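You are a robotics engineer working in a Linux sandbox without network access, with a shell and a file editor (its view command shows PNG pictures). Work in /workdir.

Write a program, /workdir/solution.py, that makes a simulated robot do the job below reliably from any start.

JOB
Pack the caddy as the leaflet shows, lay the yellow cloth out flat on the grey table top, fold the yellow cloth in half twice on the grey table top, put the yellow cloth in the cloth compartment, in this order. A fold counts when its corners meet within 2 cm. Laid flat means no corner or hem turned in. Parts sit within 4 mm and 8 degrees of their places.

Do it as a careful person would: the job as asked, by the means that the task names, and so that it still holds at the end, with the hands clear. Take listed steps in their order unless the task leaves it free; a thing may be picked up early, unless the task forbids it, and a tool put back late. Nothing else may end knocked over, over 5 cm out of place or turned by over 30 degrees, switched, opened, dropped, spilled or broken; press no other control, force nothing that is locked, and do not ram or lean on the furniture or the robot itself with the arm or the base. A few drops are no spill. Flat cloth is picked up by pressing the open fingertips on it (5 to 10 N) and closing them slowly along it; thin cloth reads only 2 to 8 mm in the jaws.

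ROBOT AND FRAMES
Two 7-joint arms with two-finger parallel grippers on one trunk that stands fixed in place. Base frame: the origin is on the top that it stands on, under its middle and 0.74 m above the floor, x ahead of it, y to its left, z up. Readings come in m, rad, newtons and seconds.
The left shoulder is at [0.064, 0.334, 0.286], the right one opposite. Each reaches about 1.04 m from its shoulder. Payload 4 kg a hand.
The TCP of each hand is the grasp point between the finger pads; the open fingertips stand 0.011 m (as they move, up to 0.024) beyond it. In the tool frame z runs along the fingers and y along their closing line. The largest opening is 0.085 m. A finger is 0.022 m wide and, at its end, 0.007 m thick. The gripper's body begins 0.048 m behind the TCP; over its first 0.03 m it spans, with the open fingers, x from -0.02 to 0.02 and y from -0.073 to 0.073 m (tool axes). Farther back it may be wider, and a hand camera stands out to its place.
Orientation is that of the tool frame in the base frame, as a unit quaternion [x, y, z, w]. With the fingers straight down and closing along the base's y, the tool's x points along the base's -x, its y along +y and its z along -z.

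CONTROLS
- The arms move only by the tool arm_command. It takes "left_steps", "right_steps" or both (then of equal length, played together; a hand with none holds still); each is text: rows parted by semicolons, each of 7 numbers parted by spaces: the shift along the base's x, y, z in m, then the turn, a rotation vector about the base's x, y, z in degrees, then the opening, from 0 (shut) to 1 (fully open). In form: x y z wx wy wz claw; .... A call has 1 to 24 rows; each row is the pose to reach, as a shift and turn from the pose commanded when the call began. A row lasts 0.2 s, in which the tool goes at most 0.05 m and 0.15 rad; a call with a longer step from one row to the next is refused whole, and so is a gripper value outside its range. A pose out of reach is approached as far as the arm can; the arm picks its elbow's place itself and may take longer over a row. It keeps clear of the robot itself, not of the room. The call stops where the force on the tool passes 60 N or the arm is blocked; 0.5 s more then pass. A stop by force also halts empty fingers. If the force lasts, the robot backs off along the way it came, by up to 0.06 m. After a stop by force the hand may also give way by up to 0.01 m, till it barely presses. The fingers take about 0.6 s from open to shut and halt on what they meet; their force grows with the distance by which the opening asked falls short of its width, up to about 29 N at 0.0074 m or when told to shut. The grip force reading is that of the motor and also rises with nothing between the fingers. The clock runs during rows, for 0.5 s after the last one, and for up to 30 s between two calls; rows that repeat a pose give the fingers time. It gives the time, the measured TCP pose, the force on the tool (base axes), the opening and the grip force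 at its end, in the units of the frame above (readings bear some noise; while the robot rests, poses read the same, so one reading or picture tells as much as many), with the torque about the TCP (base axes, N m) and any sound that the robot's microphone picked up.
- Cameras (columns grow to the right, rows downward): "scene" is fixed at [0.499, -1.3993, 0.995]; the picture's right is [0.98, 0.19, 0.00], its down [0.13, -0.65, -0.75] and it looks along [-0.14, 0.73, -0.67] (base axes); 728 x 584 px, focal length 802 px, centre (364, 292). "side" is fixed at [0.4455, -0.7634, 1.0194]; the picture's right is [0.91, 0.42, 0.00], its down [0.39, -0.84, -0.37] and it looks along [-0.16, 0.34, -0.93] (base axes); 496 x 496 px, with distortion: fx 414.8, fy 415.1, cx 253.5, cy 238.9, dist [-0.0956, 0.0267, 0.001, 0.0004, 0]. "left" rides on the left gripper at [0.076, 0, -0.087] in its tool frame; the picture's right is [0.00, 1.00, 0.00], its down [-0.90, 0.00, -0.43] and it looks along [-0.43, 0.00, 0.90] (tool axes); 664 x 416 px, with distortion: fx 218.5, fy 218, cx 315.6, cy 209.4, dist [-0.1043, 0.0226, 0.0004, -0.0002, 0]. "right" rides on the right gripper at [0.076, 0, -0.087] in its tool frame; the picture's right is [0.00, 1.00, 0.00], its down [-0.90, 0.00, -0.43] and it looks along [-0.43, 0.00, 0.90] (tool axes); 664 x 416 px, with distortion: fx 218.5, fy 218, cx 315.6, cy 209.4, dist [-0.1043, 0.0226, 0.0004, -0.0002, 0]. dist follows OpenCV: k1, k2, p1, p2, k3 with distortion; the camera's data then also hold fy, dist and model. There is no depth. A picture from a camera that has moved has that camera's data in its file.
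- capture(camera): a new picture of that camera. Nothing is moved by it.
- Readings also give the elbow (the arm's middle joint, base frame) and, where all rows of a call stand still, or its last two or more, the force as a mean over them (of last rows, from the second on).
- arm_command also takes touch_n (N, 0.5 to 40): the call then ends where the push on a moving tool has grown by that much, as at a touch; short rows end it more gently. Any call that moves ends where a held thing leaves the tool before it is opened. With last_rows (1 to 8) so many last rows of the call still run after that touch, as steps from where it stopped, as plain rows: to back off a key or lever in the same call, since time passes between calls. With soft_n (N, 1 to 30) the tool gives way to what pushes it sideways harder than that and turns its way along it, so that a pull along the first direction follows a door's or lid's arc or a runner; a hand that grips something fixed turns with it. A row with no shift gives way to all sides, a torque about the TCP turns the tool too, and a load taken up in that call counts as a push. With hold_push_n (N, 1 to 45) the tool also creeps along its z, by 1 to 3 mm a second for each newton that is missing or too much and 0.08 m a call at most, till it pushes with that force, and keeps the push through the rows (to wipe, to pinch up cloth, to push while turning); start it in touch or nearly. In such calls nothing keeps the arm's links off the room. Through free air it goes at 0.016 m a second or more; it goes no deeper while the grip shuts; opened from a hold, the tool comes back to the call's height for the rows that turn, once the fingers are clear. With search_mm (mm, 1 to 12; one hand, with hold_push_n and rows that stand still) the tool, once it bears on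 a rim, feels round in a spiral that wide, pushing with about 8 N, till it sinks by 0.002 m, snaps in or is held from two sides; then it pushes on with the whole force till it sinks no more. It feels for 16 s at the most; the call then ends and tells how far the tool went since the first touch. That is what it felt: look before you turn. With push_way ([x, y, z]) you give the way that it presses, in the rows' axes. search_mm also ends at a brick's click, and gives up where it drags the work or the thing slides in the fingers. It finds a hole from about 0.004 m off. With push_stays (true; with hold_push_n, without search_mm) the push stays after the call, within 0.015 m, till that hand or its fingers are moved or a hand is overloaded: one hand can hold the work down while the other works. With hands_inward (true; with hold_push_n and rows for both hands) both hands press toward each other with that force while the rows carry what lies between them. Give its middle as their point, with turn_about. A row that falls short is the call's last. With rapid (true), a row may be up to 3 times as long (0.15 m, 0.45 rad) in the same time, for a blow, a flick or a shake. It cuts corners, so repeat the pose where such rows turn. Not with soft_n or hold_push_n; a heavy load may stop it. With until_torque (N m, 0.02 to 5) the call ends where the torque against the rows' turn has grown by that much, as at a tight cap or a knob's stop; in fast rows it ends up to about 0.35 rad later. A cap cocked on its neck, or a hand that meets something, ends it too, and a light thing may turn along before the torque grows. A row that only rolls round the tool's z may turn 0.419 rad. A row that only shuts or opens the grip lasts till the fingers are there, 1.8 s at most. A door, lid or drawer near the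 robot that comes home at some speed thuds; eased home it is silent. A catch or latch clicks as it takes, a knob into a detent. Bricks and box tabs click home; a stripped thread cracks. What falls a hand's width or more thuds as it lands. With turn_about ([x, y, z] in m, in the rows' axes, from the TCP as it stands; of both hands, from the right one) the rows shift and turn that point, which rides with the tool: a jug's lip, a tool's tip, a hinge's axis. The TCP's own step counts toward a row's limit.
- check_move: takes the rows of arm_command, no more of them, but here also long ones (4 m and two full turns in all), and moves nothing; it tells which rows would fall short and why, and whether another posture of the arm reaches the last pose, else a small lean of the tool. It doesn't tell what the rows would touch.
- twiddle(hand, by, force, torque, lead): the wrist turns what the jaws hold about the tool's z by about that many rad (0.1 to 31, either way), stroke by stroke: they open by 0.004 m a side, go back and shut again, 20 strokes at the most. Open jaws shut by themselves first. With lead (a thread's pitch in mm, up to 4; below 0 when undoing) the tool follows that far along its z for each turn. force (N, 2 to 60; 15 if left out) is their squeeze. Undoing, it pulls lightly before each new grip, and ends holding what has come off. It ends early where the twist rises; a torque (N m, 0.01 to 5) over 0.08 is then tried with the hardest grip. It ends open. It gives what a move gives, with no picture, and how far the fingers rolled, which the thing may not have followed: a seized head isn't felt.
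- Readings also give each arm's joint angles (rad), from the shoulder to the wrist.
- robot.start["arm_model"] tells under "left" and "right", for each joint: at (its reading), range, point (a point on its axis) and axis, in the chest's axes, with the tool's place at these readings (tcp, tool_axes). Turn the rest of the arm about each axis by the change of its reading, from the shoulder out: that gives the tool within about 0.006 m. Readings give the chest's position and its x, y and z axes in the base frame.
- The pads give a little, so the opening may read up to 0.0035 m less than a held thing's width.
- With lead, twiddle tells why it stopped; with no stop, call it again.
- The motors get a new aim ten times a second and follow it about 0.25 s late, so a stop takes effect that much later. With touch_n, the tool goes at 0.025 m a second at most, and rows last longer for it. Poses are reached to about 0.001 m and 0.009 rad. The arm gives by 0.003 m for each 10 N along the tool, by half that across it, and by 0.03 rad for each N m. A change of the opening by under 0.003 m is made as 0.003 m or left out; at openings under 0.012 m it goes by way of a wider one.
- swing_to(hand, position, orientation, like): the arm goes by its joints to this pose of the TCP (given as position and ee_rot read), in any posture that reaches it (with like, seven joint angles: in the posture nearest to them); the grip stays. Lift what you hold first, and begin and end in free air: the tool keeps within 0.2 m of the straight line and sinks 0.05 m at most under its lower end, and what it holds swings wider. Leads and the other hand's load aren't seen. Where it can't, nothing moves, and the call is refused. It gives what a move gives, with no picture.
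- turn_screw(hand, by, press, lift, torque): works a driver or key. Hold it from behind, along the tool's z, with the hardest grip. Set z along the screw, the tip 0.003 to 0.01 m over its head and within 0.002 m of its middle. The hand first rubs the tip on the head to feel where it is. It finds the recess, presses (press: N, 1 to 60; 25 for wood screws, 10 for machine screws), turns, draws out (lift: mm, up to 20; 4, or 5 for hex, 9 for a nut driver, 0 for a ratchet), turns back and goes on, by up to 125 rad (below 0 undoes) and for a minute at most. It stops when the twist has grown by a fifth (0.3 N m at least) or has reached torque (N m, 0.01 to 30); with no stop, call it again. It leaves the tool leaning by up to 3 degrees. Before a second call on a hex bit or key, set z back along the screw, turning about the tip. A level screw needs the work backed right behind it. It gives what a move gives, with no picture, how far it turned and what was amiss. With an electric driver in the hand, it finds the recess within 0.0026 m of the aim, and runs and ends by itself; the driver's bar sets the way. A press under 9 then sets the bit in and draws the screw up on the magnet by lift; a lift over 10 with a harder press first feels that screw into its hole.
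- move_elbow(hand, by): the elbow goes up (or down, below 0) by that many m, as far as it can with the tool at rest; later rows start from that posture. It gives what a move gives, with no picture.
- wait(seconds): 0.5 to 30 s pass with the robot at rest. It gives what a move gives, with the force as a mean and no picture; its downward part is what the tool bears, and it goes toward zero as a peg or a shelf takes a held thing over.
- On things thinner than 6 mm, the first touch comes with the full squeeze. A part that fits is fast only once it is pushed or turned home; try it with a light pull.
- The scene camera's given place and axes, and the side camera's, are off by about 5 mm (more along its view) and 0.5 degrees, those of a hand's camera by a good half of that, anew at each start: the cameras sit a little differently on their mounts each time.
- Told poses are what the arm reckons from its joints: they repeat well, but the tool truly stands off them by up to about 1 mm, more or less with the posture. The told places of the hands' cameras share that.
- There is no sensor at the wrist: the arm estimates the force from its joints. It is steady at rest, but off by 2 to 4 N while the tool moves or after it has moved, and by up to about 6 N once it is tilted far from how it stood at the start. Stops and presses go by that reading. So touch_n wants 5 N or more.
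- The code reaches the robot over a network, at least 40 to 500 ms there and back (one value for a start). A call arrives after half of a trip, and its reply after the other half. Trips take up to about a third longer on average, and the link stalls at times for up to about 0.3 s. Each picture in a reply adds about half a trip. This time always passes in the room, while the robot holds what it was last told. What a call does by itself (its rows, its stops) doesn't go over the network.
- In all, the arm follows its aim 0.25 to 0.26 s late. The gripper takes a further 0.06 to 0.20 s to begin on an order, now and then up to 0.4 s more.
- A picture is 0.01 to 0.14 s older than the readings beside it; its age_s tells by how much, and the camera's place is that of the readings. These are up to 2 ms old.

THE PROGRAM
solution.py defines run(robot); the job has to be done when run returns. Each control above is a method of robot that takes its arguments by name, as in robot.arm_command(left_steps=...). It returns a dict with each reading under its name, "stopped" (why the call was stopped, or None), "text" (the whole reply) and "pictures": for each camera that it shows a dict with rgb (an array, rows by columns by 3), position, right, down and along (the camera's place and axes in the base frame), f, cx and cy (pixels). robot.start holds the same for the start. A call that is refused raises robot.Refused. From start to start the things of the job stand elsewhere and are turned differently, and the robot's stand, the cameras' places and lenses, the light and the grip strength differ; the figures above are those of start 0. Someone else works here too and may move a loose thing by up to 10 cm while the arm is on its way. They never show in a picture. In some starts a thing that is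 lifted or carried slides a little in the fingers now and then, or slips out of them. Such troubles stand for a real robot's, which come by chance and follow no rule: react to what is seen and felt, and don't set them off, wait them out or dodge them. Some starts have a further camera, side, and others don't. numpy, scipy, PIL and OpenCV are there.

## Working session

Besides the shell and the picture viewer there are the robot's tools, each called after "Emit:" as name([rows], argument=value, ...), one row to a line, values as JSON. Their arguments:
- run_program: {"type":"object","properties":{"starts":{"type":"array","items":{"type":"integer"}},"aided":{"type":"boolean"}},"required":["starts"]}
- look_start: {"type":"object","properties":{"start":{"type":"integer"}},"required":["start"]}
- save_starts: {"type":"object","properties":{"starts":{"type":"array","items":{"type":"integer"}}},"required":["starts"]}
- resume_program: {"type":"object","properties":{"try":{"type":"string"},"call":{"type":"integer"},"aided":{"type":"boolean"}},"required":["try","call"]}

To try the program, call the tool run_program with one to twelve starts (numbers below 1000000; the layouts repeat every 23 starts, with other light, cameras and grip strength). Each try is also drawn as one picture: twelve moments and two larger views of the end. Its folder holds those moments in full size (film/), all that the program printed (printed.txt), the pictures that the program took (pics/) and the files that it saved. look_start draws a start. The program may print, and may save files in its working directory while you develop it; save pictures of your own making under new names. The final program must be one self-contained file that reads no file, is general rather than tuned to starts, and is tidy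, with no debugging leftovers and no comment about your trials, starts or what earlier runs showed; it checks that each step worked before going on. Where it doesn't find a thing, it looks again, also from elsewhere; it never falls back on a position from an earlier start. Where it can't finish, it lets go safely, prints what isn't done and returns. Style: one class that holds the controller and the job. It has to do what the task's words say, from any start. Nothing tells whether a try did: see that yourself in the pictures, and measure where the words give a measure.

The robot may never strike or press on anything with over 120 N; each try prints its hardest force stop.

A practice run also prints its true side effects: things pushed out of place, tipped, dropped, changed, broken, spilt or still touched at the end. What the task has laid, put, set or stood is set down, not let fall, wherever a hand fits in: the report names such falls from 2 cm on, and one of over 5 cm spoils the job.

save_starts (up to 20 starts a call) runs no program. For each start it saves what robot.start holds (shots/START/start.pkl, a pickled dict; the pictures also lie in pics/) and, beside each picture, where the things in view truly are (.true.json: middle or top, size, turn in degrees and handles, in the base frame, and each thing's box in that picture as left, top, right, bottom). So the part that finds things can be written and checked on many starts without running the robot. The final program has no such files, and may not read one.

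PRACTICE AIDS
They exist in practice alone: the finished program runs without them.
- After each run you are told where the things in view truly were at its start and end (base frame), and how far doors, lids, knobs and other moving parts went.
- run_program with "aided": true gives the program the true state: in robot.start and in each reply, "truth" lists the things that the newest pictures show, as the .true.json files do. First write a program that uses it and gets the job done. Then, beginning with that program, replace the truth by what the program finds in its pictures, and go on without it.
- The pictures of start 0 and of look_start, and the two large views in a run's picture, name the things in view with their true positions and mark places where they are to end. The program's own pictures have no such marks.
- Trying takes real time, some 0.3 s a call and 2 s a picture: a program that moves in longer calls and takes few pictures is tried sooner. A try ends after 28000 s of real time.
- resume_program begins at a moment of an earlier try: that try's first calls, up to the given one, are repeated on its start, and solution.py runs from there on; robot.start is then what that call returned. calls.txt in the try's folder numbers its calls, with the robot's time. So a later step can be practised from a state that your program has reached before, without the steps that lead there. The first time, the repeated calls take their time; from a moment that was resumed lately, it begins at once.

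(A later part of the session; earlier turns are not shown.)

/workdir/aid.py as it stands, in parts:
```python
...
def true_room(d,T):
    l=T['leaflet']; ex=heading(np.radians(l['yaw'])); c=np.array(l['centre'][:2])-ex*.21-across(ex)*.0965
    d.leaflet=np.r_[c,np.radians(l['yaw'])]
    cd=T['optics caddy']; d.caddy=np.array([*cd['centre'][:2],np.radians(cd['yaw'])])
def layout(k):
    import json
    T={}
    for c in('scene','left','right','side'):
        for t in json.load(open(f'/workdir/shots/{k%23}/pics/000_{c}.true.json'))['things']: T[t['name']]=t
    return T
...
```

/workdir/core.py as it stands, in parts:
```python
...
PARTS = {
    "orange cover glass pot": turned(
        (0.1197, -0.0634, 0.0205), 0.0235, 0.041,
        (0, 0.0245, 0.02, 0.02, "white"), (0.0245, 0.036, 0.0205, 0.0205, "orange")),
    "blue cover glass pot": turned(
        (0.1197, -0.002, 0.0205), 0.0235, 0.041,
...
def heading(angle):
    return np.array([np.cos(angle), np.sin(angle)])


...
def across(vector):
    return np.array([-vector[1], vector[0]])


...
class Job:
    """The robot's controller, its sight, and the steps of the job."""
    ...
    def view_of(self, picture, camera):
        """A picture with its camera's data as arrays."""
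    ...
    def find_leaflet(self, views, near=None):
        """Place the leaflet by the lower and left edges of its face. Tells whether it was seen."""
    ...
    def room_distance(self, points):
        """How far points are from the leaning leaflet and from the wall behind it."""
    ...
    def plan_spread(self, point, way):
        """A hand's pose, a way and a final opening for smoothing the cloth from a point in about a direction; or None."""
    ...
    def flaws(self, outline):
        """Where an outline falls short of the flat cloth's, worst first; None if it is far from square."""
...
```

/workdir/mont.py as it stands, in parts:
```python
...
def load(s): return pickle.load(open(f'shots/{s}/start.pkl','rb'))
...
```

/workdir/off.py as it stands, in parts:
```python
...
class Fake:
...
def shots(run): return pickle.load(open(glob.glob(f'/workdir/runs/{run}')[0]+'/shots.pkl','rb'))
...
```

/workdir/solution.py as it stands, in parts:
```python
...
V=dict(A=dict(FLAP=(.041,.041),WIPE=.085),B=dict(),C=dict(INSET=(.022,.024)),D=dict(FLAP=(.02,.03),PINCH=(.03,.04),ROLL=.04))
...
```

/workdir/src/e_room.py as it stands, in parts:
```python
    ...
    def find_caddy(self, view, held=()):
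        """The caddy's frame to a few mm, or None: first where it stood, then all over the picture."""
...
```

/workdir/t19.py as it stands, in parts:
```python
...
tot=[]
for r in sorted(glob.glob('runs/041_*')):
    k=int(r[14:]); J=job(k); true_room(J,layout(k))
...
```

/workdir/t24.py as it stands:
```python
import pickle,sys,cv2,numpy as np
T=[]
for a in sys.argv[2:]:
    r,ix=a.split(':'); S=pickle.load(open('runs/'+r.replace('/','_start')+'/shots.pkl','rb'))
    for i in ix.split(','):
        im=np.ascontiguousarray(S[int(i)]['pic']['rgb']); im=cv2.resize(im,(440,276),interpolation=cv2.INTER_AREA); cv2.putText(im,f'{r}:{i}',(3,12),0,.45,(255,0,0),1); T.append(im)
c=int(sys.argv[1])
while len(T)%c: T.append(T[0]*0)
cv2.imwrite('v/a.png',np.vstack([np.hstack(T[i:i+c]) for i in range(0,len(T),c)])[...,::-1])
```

View /workdir/v/a.png

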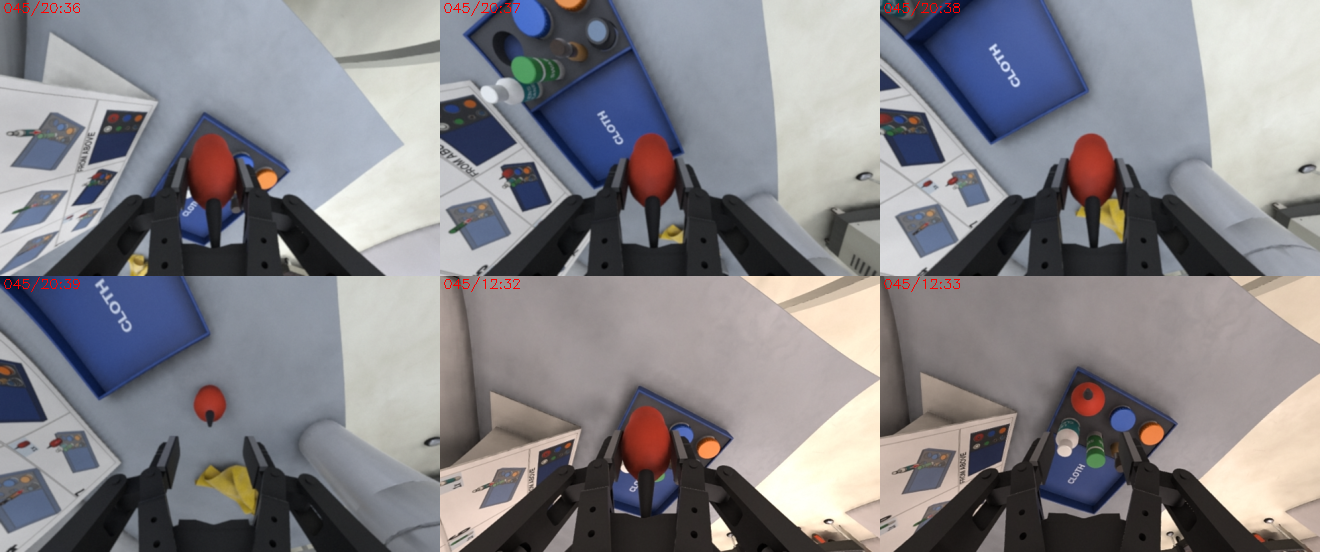

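```bash
cd /workdir && cat > t25.py <<'E'
import re,glob,sys,numpy as np
R={}
for f in sorted(sum([glob.glob(f'runs/{r}_*/log.txt') for r in sys.argv[1:]],[])):
    L=[l for l in open(f) if ' p=[' in l and ' r n=' in l]
    P=lambda l:np.array(eval(re.search(r'p=(\[.*?\])',l).group(1))); W=lambda l:float(re.search(r' w=([\d.]+)',l).group(1))
    for i,l in enumerate(L[1:-1],1):
        if ' n=14 ' in l and W(l)>.015 and float(re.search(r' g=([\d.]+)',l).group(1))>10 and np.linalg.norm(P(l)[:2]-P(L[i-1])[:2])<.003 and 0<P(L[i-1])[2]-P(l)[2]<.045:
            nom=P(L[i-1])[2]-.035; s=' n=2 ' in L[i+1] and W(L[i+1])>.015 and 'row 2' in L[i+1]; e=L[i+1] if s else l
            R.setdefault((round(W(l)*500)*2,s),[]).append(f"{(P(e)[2]-nom)*1000:.0f}"+(f"[{f[5:8]}/{f[14:-8]}]" if abs(P(e)[2]-nom)>.0045 else ''))
for k in sorted(R): print(k,len(R[k]),' '.join(R[k]))
E
python3 t25.py 045 044 043 042 041 040 039 038 037 036 035 034
```

```text
(22, False) 8 16[045/12] 0 -0 0 1 16[045/19] 17[045/20] 18[045/22]
(22, True) 5 12[045/15] 4 -2 1 -1
(28, False) 15 -0 -1 -0 0 0 -1 0 -0 0 -0 -0 1 0 1 -1
(28, True) 10 -1 -0 -1 -1 -0 -0 -1 -1 -1 -0
(34, False) 7 0 17[045/19] 1 1 17[045/22] -1 -1
(34, True) 4 -1 -0 1 -1
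(40, False) 27 -1 -1 -2 3 -0 -1 -0 -1 -1 -0 0 -1 -2 22[045/19] 6[045/19] 0 -0 -2 1 -1 -6[045/20] 0 -0 -3 1 -0 -0
(40, True) 2 7[045/12] -2
(42, False) 6 0 1 1 -0 1 -1
(42, True) 1 -1
```

```bash
cd /workdir && cat off.py | head -40; ls runs/045_start21; cat > t26.py <<'E'
from ca import *
import aid
S=shots('045_start21'); j=core.Job(Fake(21)); aid.true_room(j,layout(21)); L=j.leaflet.copy(); print(L)
for i,s in enumerate(S):
    if s['cam']!='right': continue
    j.state=s['read']; j.mount['right']=s['mount']; v=j.view_of(s['pic'],'right')
    best=None
    for near in (L,L+(.04,-.075,.157)):
        j.leaflet=L.copy()
        if j.find_leaflet([v],near): print(i,s['n'],s['tag'],np.round(j.leaflet-L,3),end=' | ')
E
python3 t26.py; tail -2 runs/045_start21/printed.txt | cut -c1-200
```

```text
"""offline helpers"""
import pickle,glob,sys,time
from core import *
import core
from mont import montage,save
np.set_printoptions(precision=4,suppress=True,linewidth=200)
class Fake:
    def __init__(s,k): s.start=pickle.load(open(f'/workdir/shots/{k%23}/start.pkl','rb'))
def job(k=0): return Job(Fake(k))
def shots(run): return pickle.load(open(glob.glob(f'/workdir/runs/{run}')[0]+'/shots.pkl','rb'))
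def tr(s): return {a['name']:a for a in s['truth'] or []}
from aid import layout
np.set_printoptions(precision=4,suppress=True,linewidth=200)
def view(j,s):
    j.state=s['read']; return j.view_of(s['pic'],s['cam'])
calls.txt
film
film.png
log.txt
pics
printed.txt
shots.pkl
solution.py
[ 0.4476 -0.1744 -0.7505]
0 4  [ 0.006 -0.006  0.   ] | 0 4  [ 0.052 -0.077  0.107] | 1 7  [-0.002  0.008  0.03 ] | 3 11  [0.004 0.    0.   ] | 4 13  [0. 0. 0.] | 5 16  [-0.004  0.008  0.   ] | 12 44  [-0.004  0.     0.01 ] | 13 49  [-0.004  0.     0.   ] | 16 60  [0.   0.   0.02] | 17 66  [ 0.   -0.01  0.05] | 18 69  [ 0.004 -0.004  0.   ] | 20 75  [ 0.008 -0.004  0.   ] | 22 81  [ 0.012 -0.012  0.   ] | 25 93  [-0.002  0.     0.01 ] | 29 110  [0. 0. 0.] | 30 115  [-0.002  0.002  0.   ] | 36 178 S3 [0.    0.004 0.   ] | 38 182 S3 [-0.004  0.004  0.03 ] | 40 209 S5 [0.002 0.002 0.   ] | 41 218 S6 [0.    0.004 0.   ] | 42 227 S7 [0.002 0.002 0.   ] | 44 265 S9 [0.004 0.    0.   ] | 45 275 S10 [ 0.048 -0.071  0.157] | f2 w0.06 [316] [[-3, -29, 1], [17, 17, 1], [13, 41, 1], [-27, -29, 1]] 0.3 [150. 195. 186. 145.]|14:24
stow1 m0.041 [330] [[36, -14, 7], [-51, 72, 13], [-30, -41, 7], [45, -16, 7]] 0.23 [ 0.013 -0.006]
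```

```bash
cd /workdir && sed -n '/^\[265\]/,/^\[275\]/p' runs/045_start21/log.txt | cut -c1-190
```

```text
[265] cap 44 right S9 ([[0.184, -0.198, 0.004], [0.453, -0.169, 0.001], [0.452, 0.104, 0.001], [0.169, 0.084, 0.001]], 0.95)
[266]  t=529 rt=4 r n=15 p=[0.3464, -0.3731, 0.36] F=[-1.0, 0.5, -0.1] w=0.0851 g=0.1 q=[1.2, -0.2, 1.1, 1.8, 0.2, 1.5, -1.1] ev=-0.27 
[267]  t=533 rt=4 l n=14 p=[0.445, -0.1313, 0.11] F=[-0.4, -1.1, -1.2] w=0.0 g=27.0 q=[0.8, 0.8, -0.4, 1.4, 0.7, 1.0, 1.5] ev=0.28 
[268]  t=535 rt=2 l n=4 p=[0.4448, -0.131, 0.0304] F=[-1.7, 0.4, -0.3] w=0.0 g=26.9 q=[0.8, 0.9, -0.3, 1.4, 0.8, 0.8, 1.4] ev=0.27 
[269]  t=536 rt=3 l n=2 p=[0.4463, -0.131, 0.0276] F=[-2.6, 1.2, 4.4] w=0.0 g=26.8 q=[0.8, 0.9, -0.3, 1.4, 0.8, 0.8, 1.4] ev=0.27 
[270]  t=539 rt=9 l n=12 p=[0.4579, -0.1726, 0.0156] F=[-2.2, 1.6, 6.5] w=0.0851 g=0.0 q=[0.9, 1.0, -0.3, 1.2, 0.8, 0.9, 1.5] ev=0.25 
[271]  t=540 rt=3 l n=3 p=[0.4574, -0.1718, 0.1066] F=[1.0, -0.4, -0.7] w=0.0851 g=0.0 q=[0.8, 0.9, -0.4, 1.2, 0.7, 1.1, 1.6] ev=0.27 
[272]  t=541 rt=1 l n=1 p=[0.4575, -0.1722, 0.1099] F=[1.3, 0.5, -0.2] w=0.0851 g=0.0 q=[0.8, 0.9, -0.4, 1.2, 0.7, 1.1, 1.6] ev=0.27 
[273]  t=544 rt=3 l n=14 p=[0.2987, 0.1663, 0.36] F=[-0.3, -0.1, -0.2] w=0.0851 g=0.1 q=[0.3, -0.1, -0.3, 1.7, -0.0, 1.4, 0.9] ev=0.27 
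[274]  t=548 rt=4 r n=15 p=[0.3023, -0.0553, 0.3398] F=[0.5, 0.1, 0.5] w=0.0851 g=0.1 q=[1.7, 0.2, 1.0, 1.6, -0.2, 1.4, 0.1] ev=-0.13 
[275] cap 45 right S10 ([[0.184, -0.198, 0.004], [0.457, -0.172, 0.001], [0.452, 0.104, 0.001], [0.169, 0.084, 0.001]], 0.96)
```

```bash
cd /workdir && cat > t26.py <<'E'
from ca import *
import aid,glob
for d in sorted(glob.glob('runs/045_*'))+sorted(glob.glob('runs/04[0-4]_*')):
    k=int(d.split('start')[1]); S=pickle.load(open(d+'/shots.pkl','rb'))
    if not S or S[0]['n']>12 or S[0]['cam']!='right': continue
    j=core.Job(Fake(k)); aid.true_room(j,layout(k)); L=j.leaflet.copy(); j.leaflet=None; V=[]
    for s in S[:5]:
        j.state=s['read']; V.append(j.view_of(s['pic'],'right'))
        if len(V)>1 and j.find_leaflet(V): break
    e=j.leaflet-L if j.leaflet is not None else np.ones(3)
    print(d[5:].replace('_start','/'),len(V),np.round([e[:2]@heading(L[2])*1000,e[:2]@across(heading(L[2]))*1000,np.degrees(e[2])]).astype(int),end=' | ')
E
python3 t26.py; python3 t24.py 3 045/21:0,1,2
```

```text
045/12 2 [-3  1  0] | 045/13 2 [-4 -4 -1] | 045/14 2 [-2  3 -2] | 045/15 2 [-1 -1  1] | 045/16 2 [-14   1   1] | 045/17 2 [ 1 -4  1] | 045/18 2 [-2  2  1] | 045/19 2 [-5 -2  1] | 045/20 2 [-5 -4  1] | 045/21 2 [-14   4   0] | 045/22 2 [-2  4 -1] | 045/23 2 [-9  7 -1] | 040/14 2 [ 2 28 -2] | 041/0 2 [-6  1 -1] | 041/1 2 [-4  3  0] | 041/10 2 [-2  6 -1] | 041/11 2 [-1  2 -1] | 041/2 2 [-5  7 -1] | 041/3 2 [ 8  2 -2] | 041/4 2 [-3 -1 -1] | 041/5 2 [-5  2 -1] | 041/6 2 [-2  6 -1] | 041/7 2 [ 0 -2  0] | 041/8 2 [-6 -3  1] | 041/9 2 [-1  1  0] | 042/11 2 [-11 106  17] | 043/11 2 [-19  98  18] | 044/14 2 [12 52 14] | 
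```

View /workdir/v/a.png

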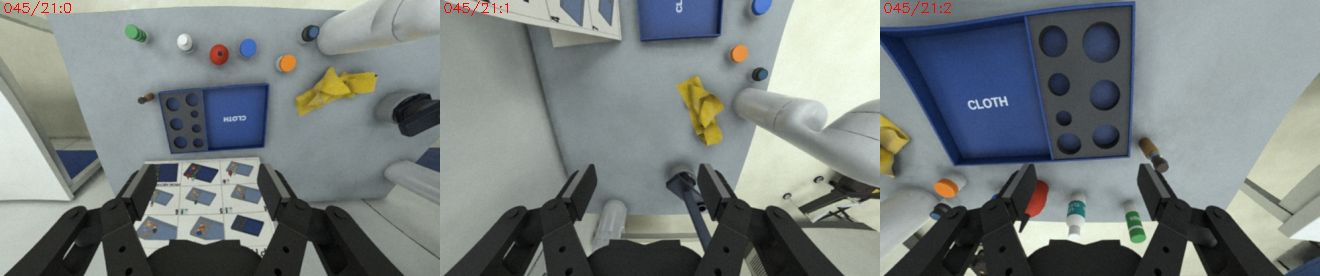

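```bash
cd /workdir && cat > t26.py <<'E'
from ca import *
import aid,glob
for d in sorted(glob.glob('runs/045_*'))+sorted(glob.glob('runs/041_*')):
    k=int(d.split('start')[1]); S=pickle.load(open(d+'/shots.pkl','rb'))
    j=core.Job(Fake(k)); aid.true_room(j,layout(k)); L=j.leaflet.copy(); C=j.caddy; j.leaflet=j.caddy=None; V=[]
    for s in S[:5]:
        j.state=s['read']; V.append(j.view_of(s['pic'],'right'))
        if j.caddy is None: j.caddy=j.find_caddy(V[-1])
        if j.caddy is not None and len(V)>1 and j.find_leaflet(V): break
    e=j.leaflet-L if j.leaflet is not None else np.ones(3)
    print(d[5:].replace('_start','/'),len(V),np.round([e[:2]@heading(L[2])*1000,e[:2]@across(heading(L[2]))*1000,np.degrees(e[2])]).astype(int),np.round(np.linalg.norm(j.caddy[:2]-C[:2])*1000),end=' | ')
E
python3 t26.py; diff src_bak_045/e_room.py src/e_room.py;  diff src_bak_045/f_pack.py src/f_pack.py; diff src_bak_045/c_control.py src/c_control.py
```

```text
045/12 2 [-2  1  0] 3.0 | 045/13 2 [-6 -4 -1] 9.0 | 045/14 2 [  9 -10   1] 6.0 | 045/15 2 [ 0 -2  1] 3.0 | 045/16 2 [-12   1   0] 5.0 | 045/17 2 [ 0 -3  1] 1.0 | 045/18 2 [-3  2  1] 3.0 | 045/19 2 [-3 -2  1] 1.0 | 045/20 2 [-5 -3  1] 3.0 | 045/21 2 [-8  5 -1] 4.0 | 045/22 2 [-1  4 -1] 4.0 | 045/23 2 [-8  7 -1] 2.0 | 041/0 2 [-7  0  0] 4.0 | 041/1 2 [-5  7 -1] 1.0 | 041/10 2 [-3  7 -1] 4.0 | 041/11 2 [2 0 0] 4.0 | 041/2 2 [ 0  6 -1] 3.0 | 041/3 2 [ 3 -1 -2] 9.0 | 041/4 2 [-4  2 -1] 6.0 | 041/5 2 [-5  2 -1] 3.0 | 041/6 2 [-1  2 -1] 6.0 | 041/7 2 [ 0 -2  0] 3.0 | 041/8 2 [-5 -5  2] 5.0 | 041/9 2 [-3  0  0] 3.0 | 
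```

```bash
cd /workdir && cat > t27.py <<'E'
from ca import *
import aid
S=shots('045_start21'); j=core.Job(Fake(21)); aid.true_room(j,layout(21)); s=S[44]; j.state=s['read']; o=s['outline']
print(j.leaflet, layout(21)['leaflet'])
for p in [(.4579,-.1726,.01),(.453,-.169,.0),(.445,-.131,.01)]: print(j.room_distance(np.array(p)))
f=j.flaws(o)[0]; print(f); print(j.plan_spread(f.spot-f.way*min(2*f.depth+.022,.075),f.way))
for i in (0,44,45,51): print(i,[ (t['centre'],t['yaw']) for t in S[i]['truth'] if t['name']=='leaflet'])
E
python3 t27.py; python3 t24.py 3 045/21:42,44,45
```

```text
[ 0.4476 -0.1744 -0.7505] {'name': 'leaflet', 'centre': [0.667, -0.247, 0.133], 'size': [0.42, 0.193, 0.265], 'yaw': -43.0, 'tilt': 0, 'foot_top_z': [0.0, 0.265], 'box': [33, 42, 161, 294]}
-0.0030824433258443097
-0.0002944357686225692
0.03147233152670575
Flaw(depth=0.013503209156755675, spot=array([ 0.4653, -0.1755]), way=array([ 0.7578, -0.6525]))
({'left': array([ 0.453 , -0.1299,  0.0259,  0.1599, -0.2962, -0.0478,  0.    ])}, array([ 0.1592, -0.9872]), 0.085)
0 [([0.667, -0.247, 0.133], -43.0)]
44 []
45 []
51 [([0.692, -0.291, 0.133], -34.0)]
```

View /workdir/v/a.png

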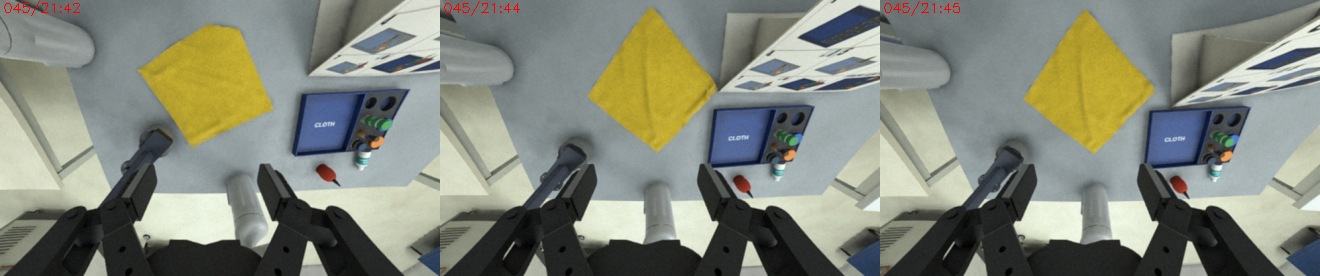

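```bash
cd /workdir && cat > t28.py <<'E'
import pickle,glob,numpy as np
from core import PARTS
for d in sorted(glob.glob('runs/0*')):
    try: S=pickle.load(open(d+'/shots.pkl','rb'))
    except Exception: continue
    first={}; out=[]
    for s in S:
        for t in s.get('truth') or []:
            n=t['name']; c=np.array(t['centre'])
            if n not in first: first[n]=[c,False]; continue
            dd=np.linalg.norm((c-first[n][0])[:2])
            if not first[n][1] and (dd>.012 or abs(c[2]-first[n][0][2])>.01):
                first[n][1]=True
                if abs(c[2]-first[n][0][2])<.004 and (n!='yellow cloth' or len(S)>20 and s['n']<100 and S[0]['tag']==''): out.append(f"{n[:10]}@{s['n']}:{dd*1000:.0f}")
    if out: print(d[5:].replace('_start','/'),*out,end=' | ')
E
python3 t28.py
```

```text
Traceback (most recent call last):
  File "/workdir/t28.py", line 9, in <module>
    n=t['name']; c=np.array(t['centre'])
                            ~^^^^^^^^^^
KeyError: 'centre'
```

```bash
cd /workdir && sed -i "s/            n=t\['name'\]; c=/            if 'centre' not in t: continue\n            n=t['name']; c=/" t28.py && python3 t28.py
```

```text
025/18 magnifying@52:71 | 025/25 orange cov@21:81 | 027/1 orange cov@30:106 magnifying@374:130 lens brush@385:334 swab tube@467:126 | 027/14 orange cov@30:131 blue cover@126:59 magnifying@160:194 lens brush@186:112 lens clean@403:235 | 027/5 magnifying@142:127 | 027/9 optics cad@72:18 blue cover@139:43 magnifying@169:194 swab tube@239:353 | 028/1 orange cov@31:131 | 028/14 orange cov@31:164 blue cover@120:88 magnifying@165:82 lens brush@267:175 swab tube@401:284 air blower@555:184 | 028/5 magnifying@128:122 | 028/9 blue cover@79:49 magnifying@132:180 | 029/20 blue cover@77:33 | 029/9 optics cad@51:14 | 037/14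 leaflet@58:22 | 041/4 leaflet@173:20 | 041/7 leaflet@198:25 | 045/21 leaflet@330:51 | 045/22 magnifying@51:49 | 
```

```bash
cd /workdir && head -c 700 runs/045_start12/printed.txt; echo; grep ' cap ' runs/045_start12/log.txt | sed -n 35,50p | cut -c1-140
```

```text
packed 228s []|0:19A|1:30a|2:47A|3:77A!|4:33A|5:63A|6:75A|7:79A|8:76A|9:85A|10:90g23s|11:33|12:34|13:34|14:34|15:34|16:34|17:34|18:34|19:34|20:34|21:34|22:34|23:34|24:34|25:34|26:34|27:34|28:34|29:34|30:34|31:34|32:34|33:33|34:34|35:34|36:34|37:34|38:35|39:34|40:34|41:34|42:34|43:34|44:34|45:34|46:34|47:34|48:34|49:34|50:34|51:34|52:34|53:34|54:34|55:34|56:35|57:34|58:34|59:34|60:34|61:34|62:34|63:34|64:34|65:34|66:33|67:34|68:34|69:34Traceback (most recent call last):
  File "/workdir/aid.py", line 40, in main
    try: job(d)
         ~~~^^^
  File "solution.py", line 26, in job
    print(f"packed {d.state['time']:.0f}s",list(d.fallen),end=''); o=d.flatten(); gaps(d,'flat'); d.folding=True

[134] cap 34 right S0 ([[0.107, -0.186, 0.001], [0.173, -0.155, 0.001], [0.326, -0.14, 0.001], [0.212, -0.205, 0.007]], 0.2)
[162] cap 35 right S1 ([[0.1, 0.15, 0.001], [0.191, 0.176, 0.002], [0.358, 0.15, 0.001], [0.261, 0.026, 0.001]], 0.3)
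[177] cap 36 right S2 ([[0.15, 0.028, 0.013], [0.21, 0.083, 0.001], [0.192, 0.04, 0.02], [0.21, -0.224, 0.014]], 0.47)
[195] cap 37 right S3 ([[0.08, -0.124, 0.001], [0.044, 0.032, 0.001], [0.317, 0.074, 0.001], [0.351, -0.141, 0.004]], 0.76)
[214] cap 38 right S4 ([[0.281, -0.149, 0.009], [0.264, -0.205, 0.013], [0.277, -0.072, 0.001], [0.341, 0.1, 0.013]], 0.34)
[235] cap 39 right S5 ([[0.32, 0.035, 0.001], [0.312, -0.043, 0.001], [0.109, 0.108, 0.003], [0.234, 0.274, 0.01]], 0.62)
[256] cap 40 right S6 ([[0.135, -0.095, 0.001], [0.107, 0.129, 0.001], [0.336, 0.155, 0.001], [0.349, -0.118, 0.001]], 0.75)
[280] cap 41 right S7 ([[0.308, -0.138, 0.015], [0.068, -0.075, 0.001], [0.125, 0.161, 0.001], [0.366, 0.096, 0.001]], 0.79)
[298] cap 42 right S8 ([[0.083, -0.081, 0.019], [0.132, 0.106, 0.001], [0.298, 0.145, 0.001], [0.353, -0.112, 0.001]], 0.75)
[315] cap 43 right S9 ([[0.1, -0.16, 0.001], [0.13, 0.084, 0.001], [0.344, 0.108, 0.001], [0.361, -0.171, 0.001]], 0.84)
[336] cap 44 right S10 ([[0.313, -0.167, 0.002], [0.065, -0.079, 0.001], [0.12, 0.165, 0.001], [0.384, 0.08, 0.001]], 0.89)
[345] cap 45 right S11 ([[0.315, 0.103, 0.185], [0.242, 0.155, 0.307], [0.303, 0.176, 0.144], [0.371, 0.152, 0.101]], 0.17)
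[348] cap 46 right S12 ([[0.311, 0.105, 0.186], [0.242, 0.154, 0.309], [0.304, 0.178, 0.145], [0.369, 0.148, 0.103]], 0.17)
[351] cap 47 right S13 ([[0.311, 0.105, 0.186], [0.241, 0.154, 0.308], [0.304, 0.177, 0.145], [0.367, 0.147, 0.103]], 0.17)
[354] cap 48 right S14 ([[0.312, 0.105, 0.185], [0.241, 0.155, 0.307], [0.303, 0.178, 0.145], [0.368, 0.149, 0.102]], 0.17)
[357] cap 49 right S15 ([[0.312, 0.105, 0.186], [0.242, 0.154, 0.308], [0.303, 0.177, 0.145], [0.368, 0.148, 0.103]], 0.17)
```

```bash
cd /workdir && sed -n '/^\[336\]/,/^\[345\]/p' runs/045_start12/log.txt | cut -c1-150; python3 t24.py 3 045/12:44,45,50
```

```text
[336] cap 44 right S10 ([[0.313, -0.167, 0.002], [0.065, -0.079, 0.001], [0.12, 0.165, 0.001], [0.384, 0.08, 0.001]], 0.89)
[337]  t=715 rt=4 r n=15 p=[0.3464, -0.3727, 0.3601] F=[1.4, -0.2, -0.2] w=0.0853 g=0.0 q=[0.3, -0.1, 0.5, 1.8, 0.0, 1.5, -0.9] ev=-0.22 
[338]  t=718 rt=3 l n=12 p=[0.1153, -0.0778, 0.1103] F=[-0.6, 1.5, -0.8] w=0.0 g=17.0 q=[1.3, 0.8, -0.0, 1.5, -0.1, 1.3, -0.2] ev=0.13 
[339]  t=719 rt=2 l n=4 p=[0.1155, -0.0778, 0.0302] F=[-0.2, 0.8, 0.3] w=0.0 g=16.7 q=[1.3, 0.9, 0.0, 1.5, -0.2, 1.2, -0.2] ev=0.11 
[340]  t=720 rt=3 l n=2 p=[0.115, -0.0766, 0.0275] F=[-0.6, 1.0, 4.5] w=0.0 g=16.5 q=[1.3, 0.9, 0.0, 1.5, -0.2, 1.1, -0.2] ev=0.11 
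[341]  t=723 rt=11 l n=12 p=[0.0744, -0.0914, 0.013] F=[1.8, 2.3, 8.1] w=0.0868 g=0.0 q=[1.4, 0.9, -0.0, 1.5, -0.2, 1.1, -0.3] ev=0.08 
[342]  t=724 rt=3 l n=3 p=[0.0732, -0.0912, 0.1076] F=[-2.0, 0.4, -1.2] w=0.0856 g=0.1 q=[1.4, 0.8, -0.0, 1.5, -0.2, 1.3, -0.3] ev=0.11 
[343]  t=728 rt=9 l n=13 p=[0.2994, 0.1673, 0.3594] F=[-1.0, 1.5, 0.0] w=0.0856 g=0.1 q=[0.7, -0.1, 0.1, 1.7, 0.0, 1.5, 0.8] ev=0.28 
[344]  t=731 rt=9 r n=13 p=[0.2084, 0.012, 0.3404] F=[0.1, -0.3, 0.3] w=0.0853 g=0.1 q=[1.0, 0.2, -0.2, 1.6, 0.0, 1.4, -2.0] ev=-0.13 
[345] cap 45 right S11 ([[0.315, 0.103, 0.185], [0.242, 0.155, 0.307], [0.303, 0.176, 0.144], [0.371, 0.152, 0.101]], 0.17)
```

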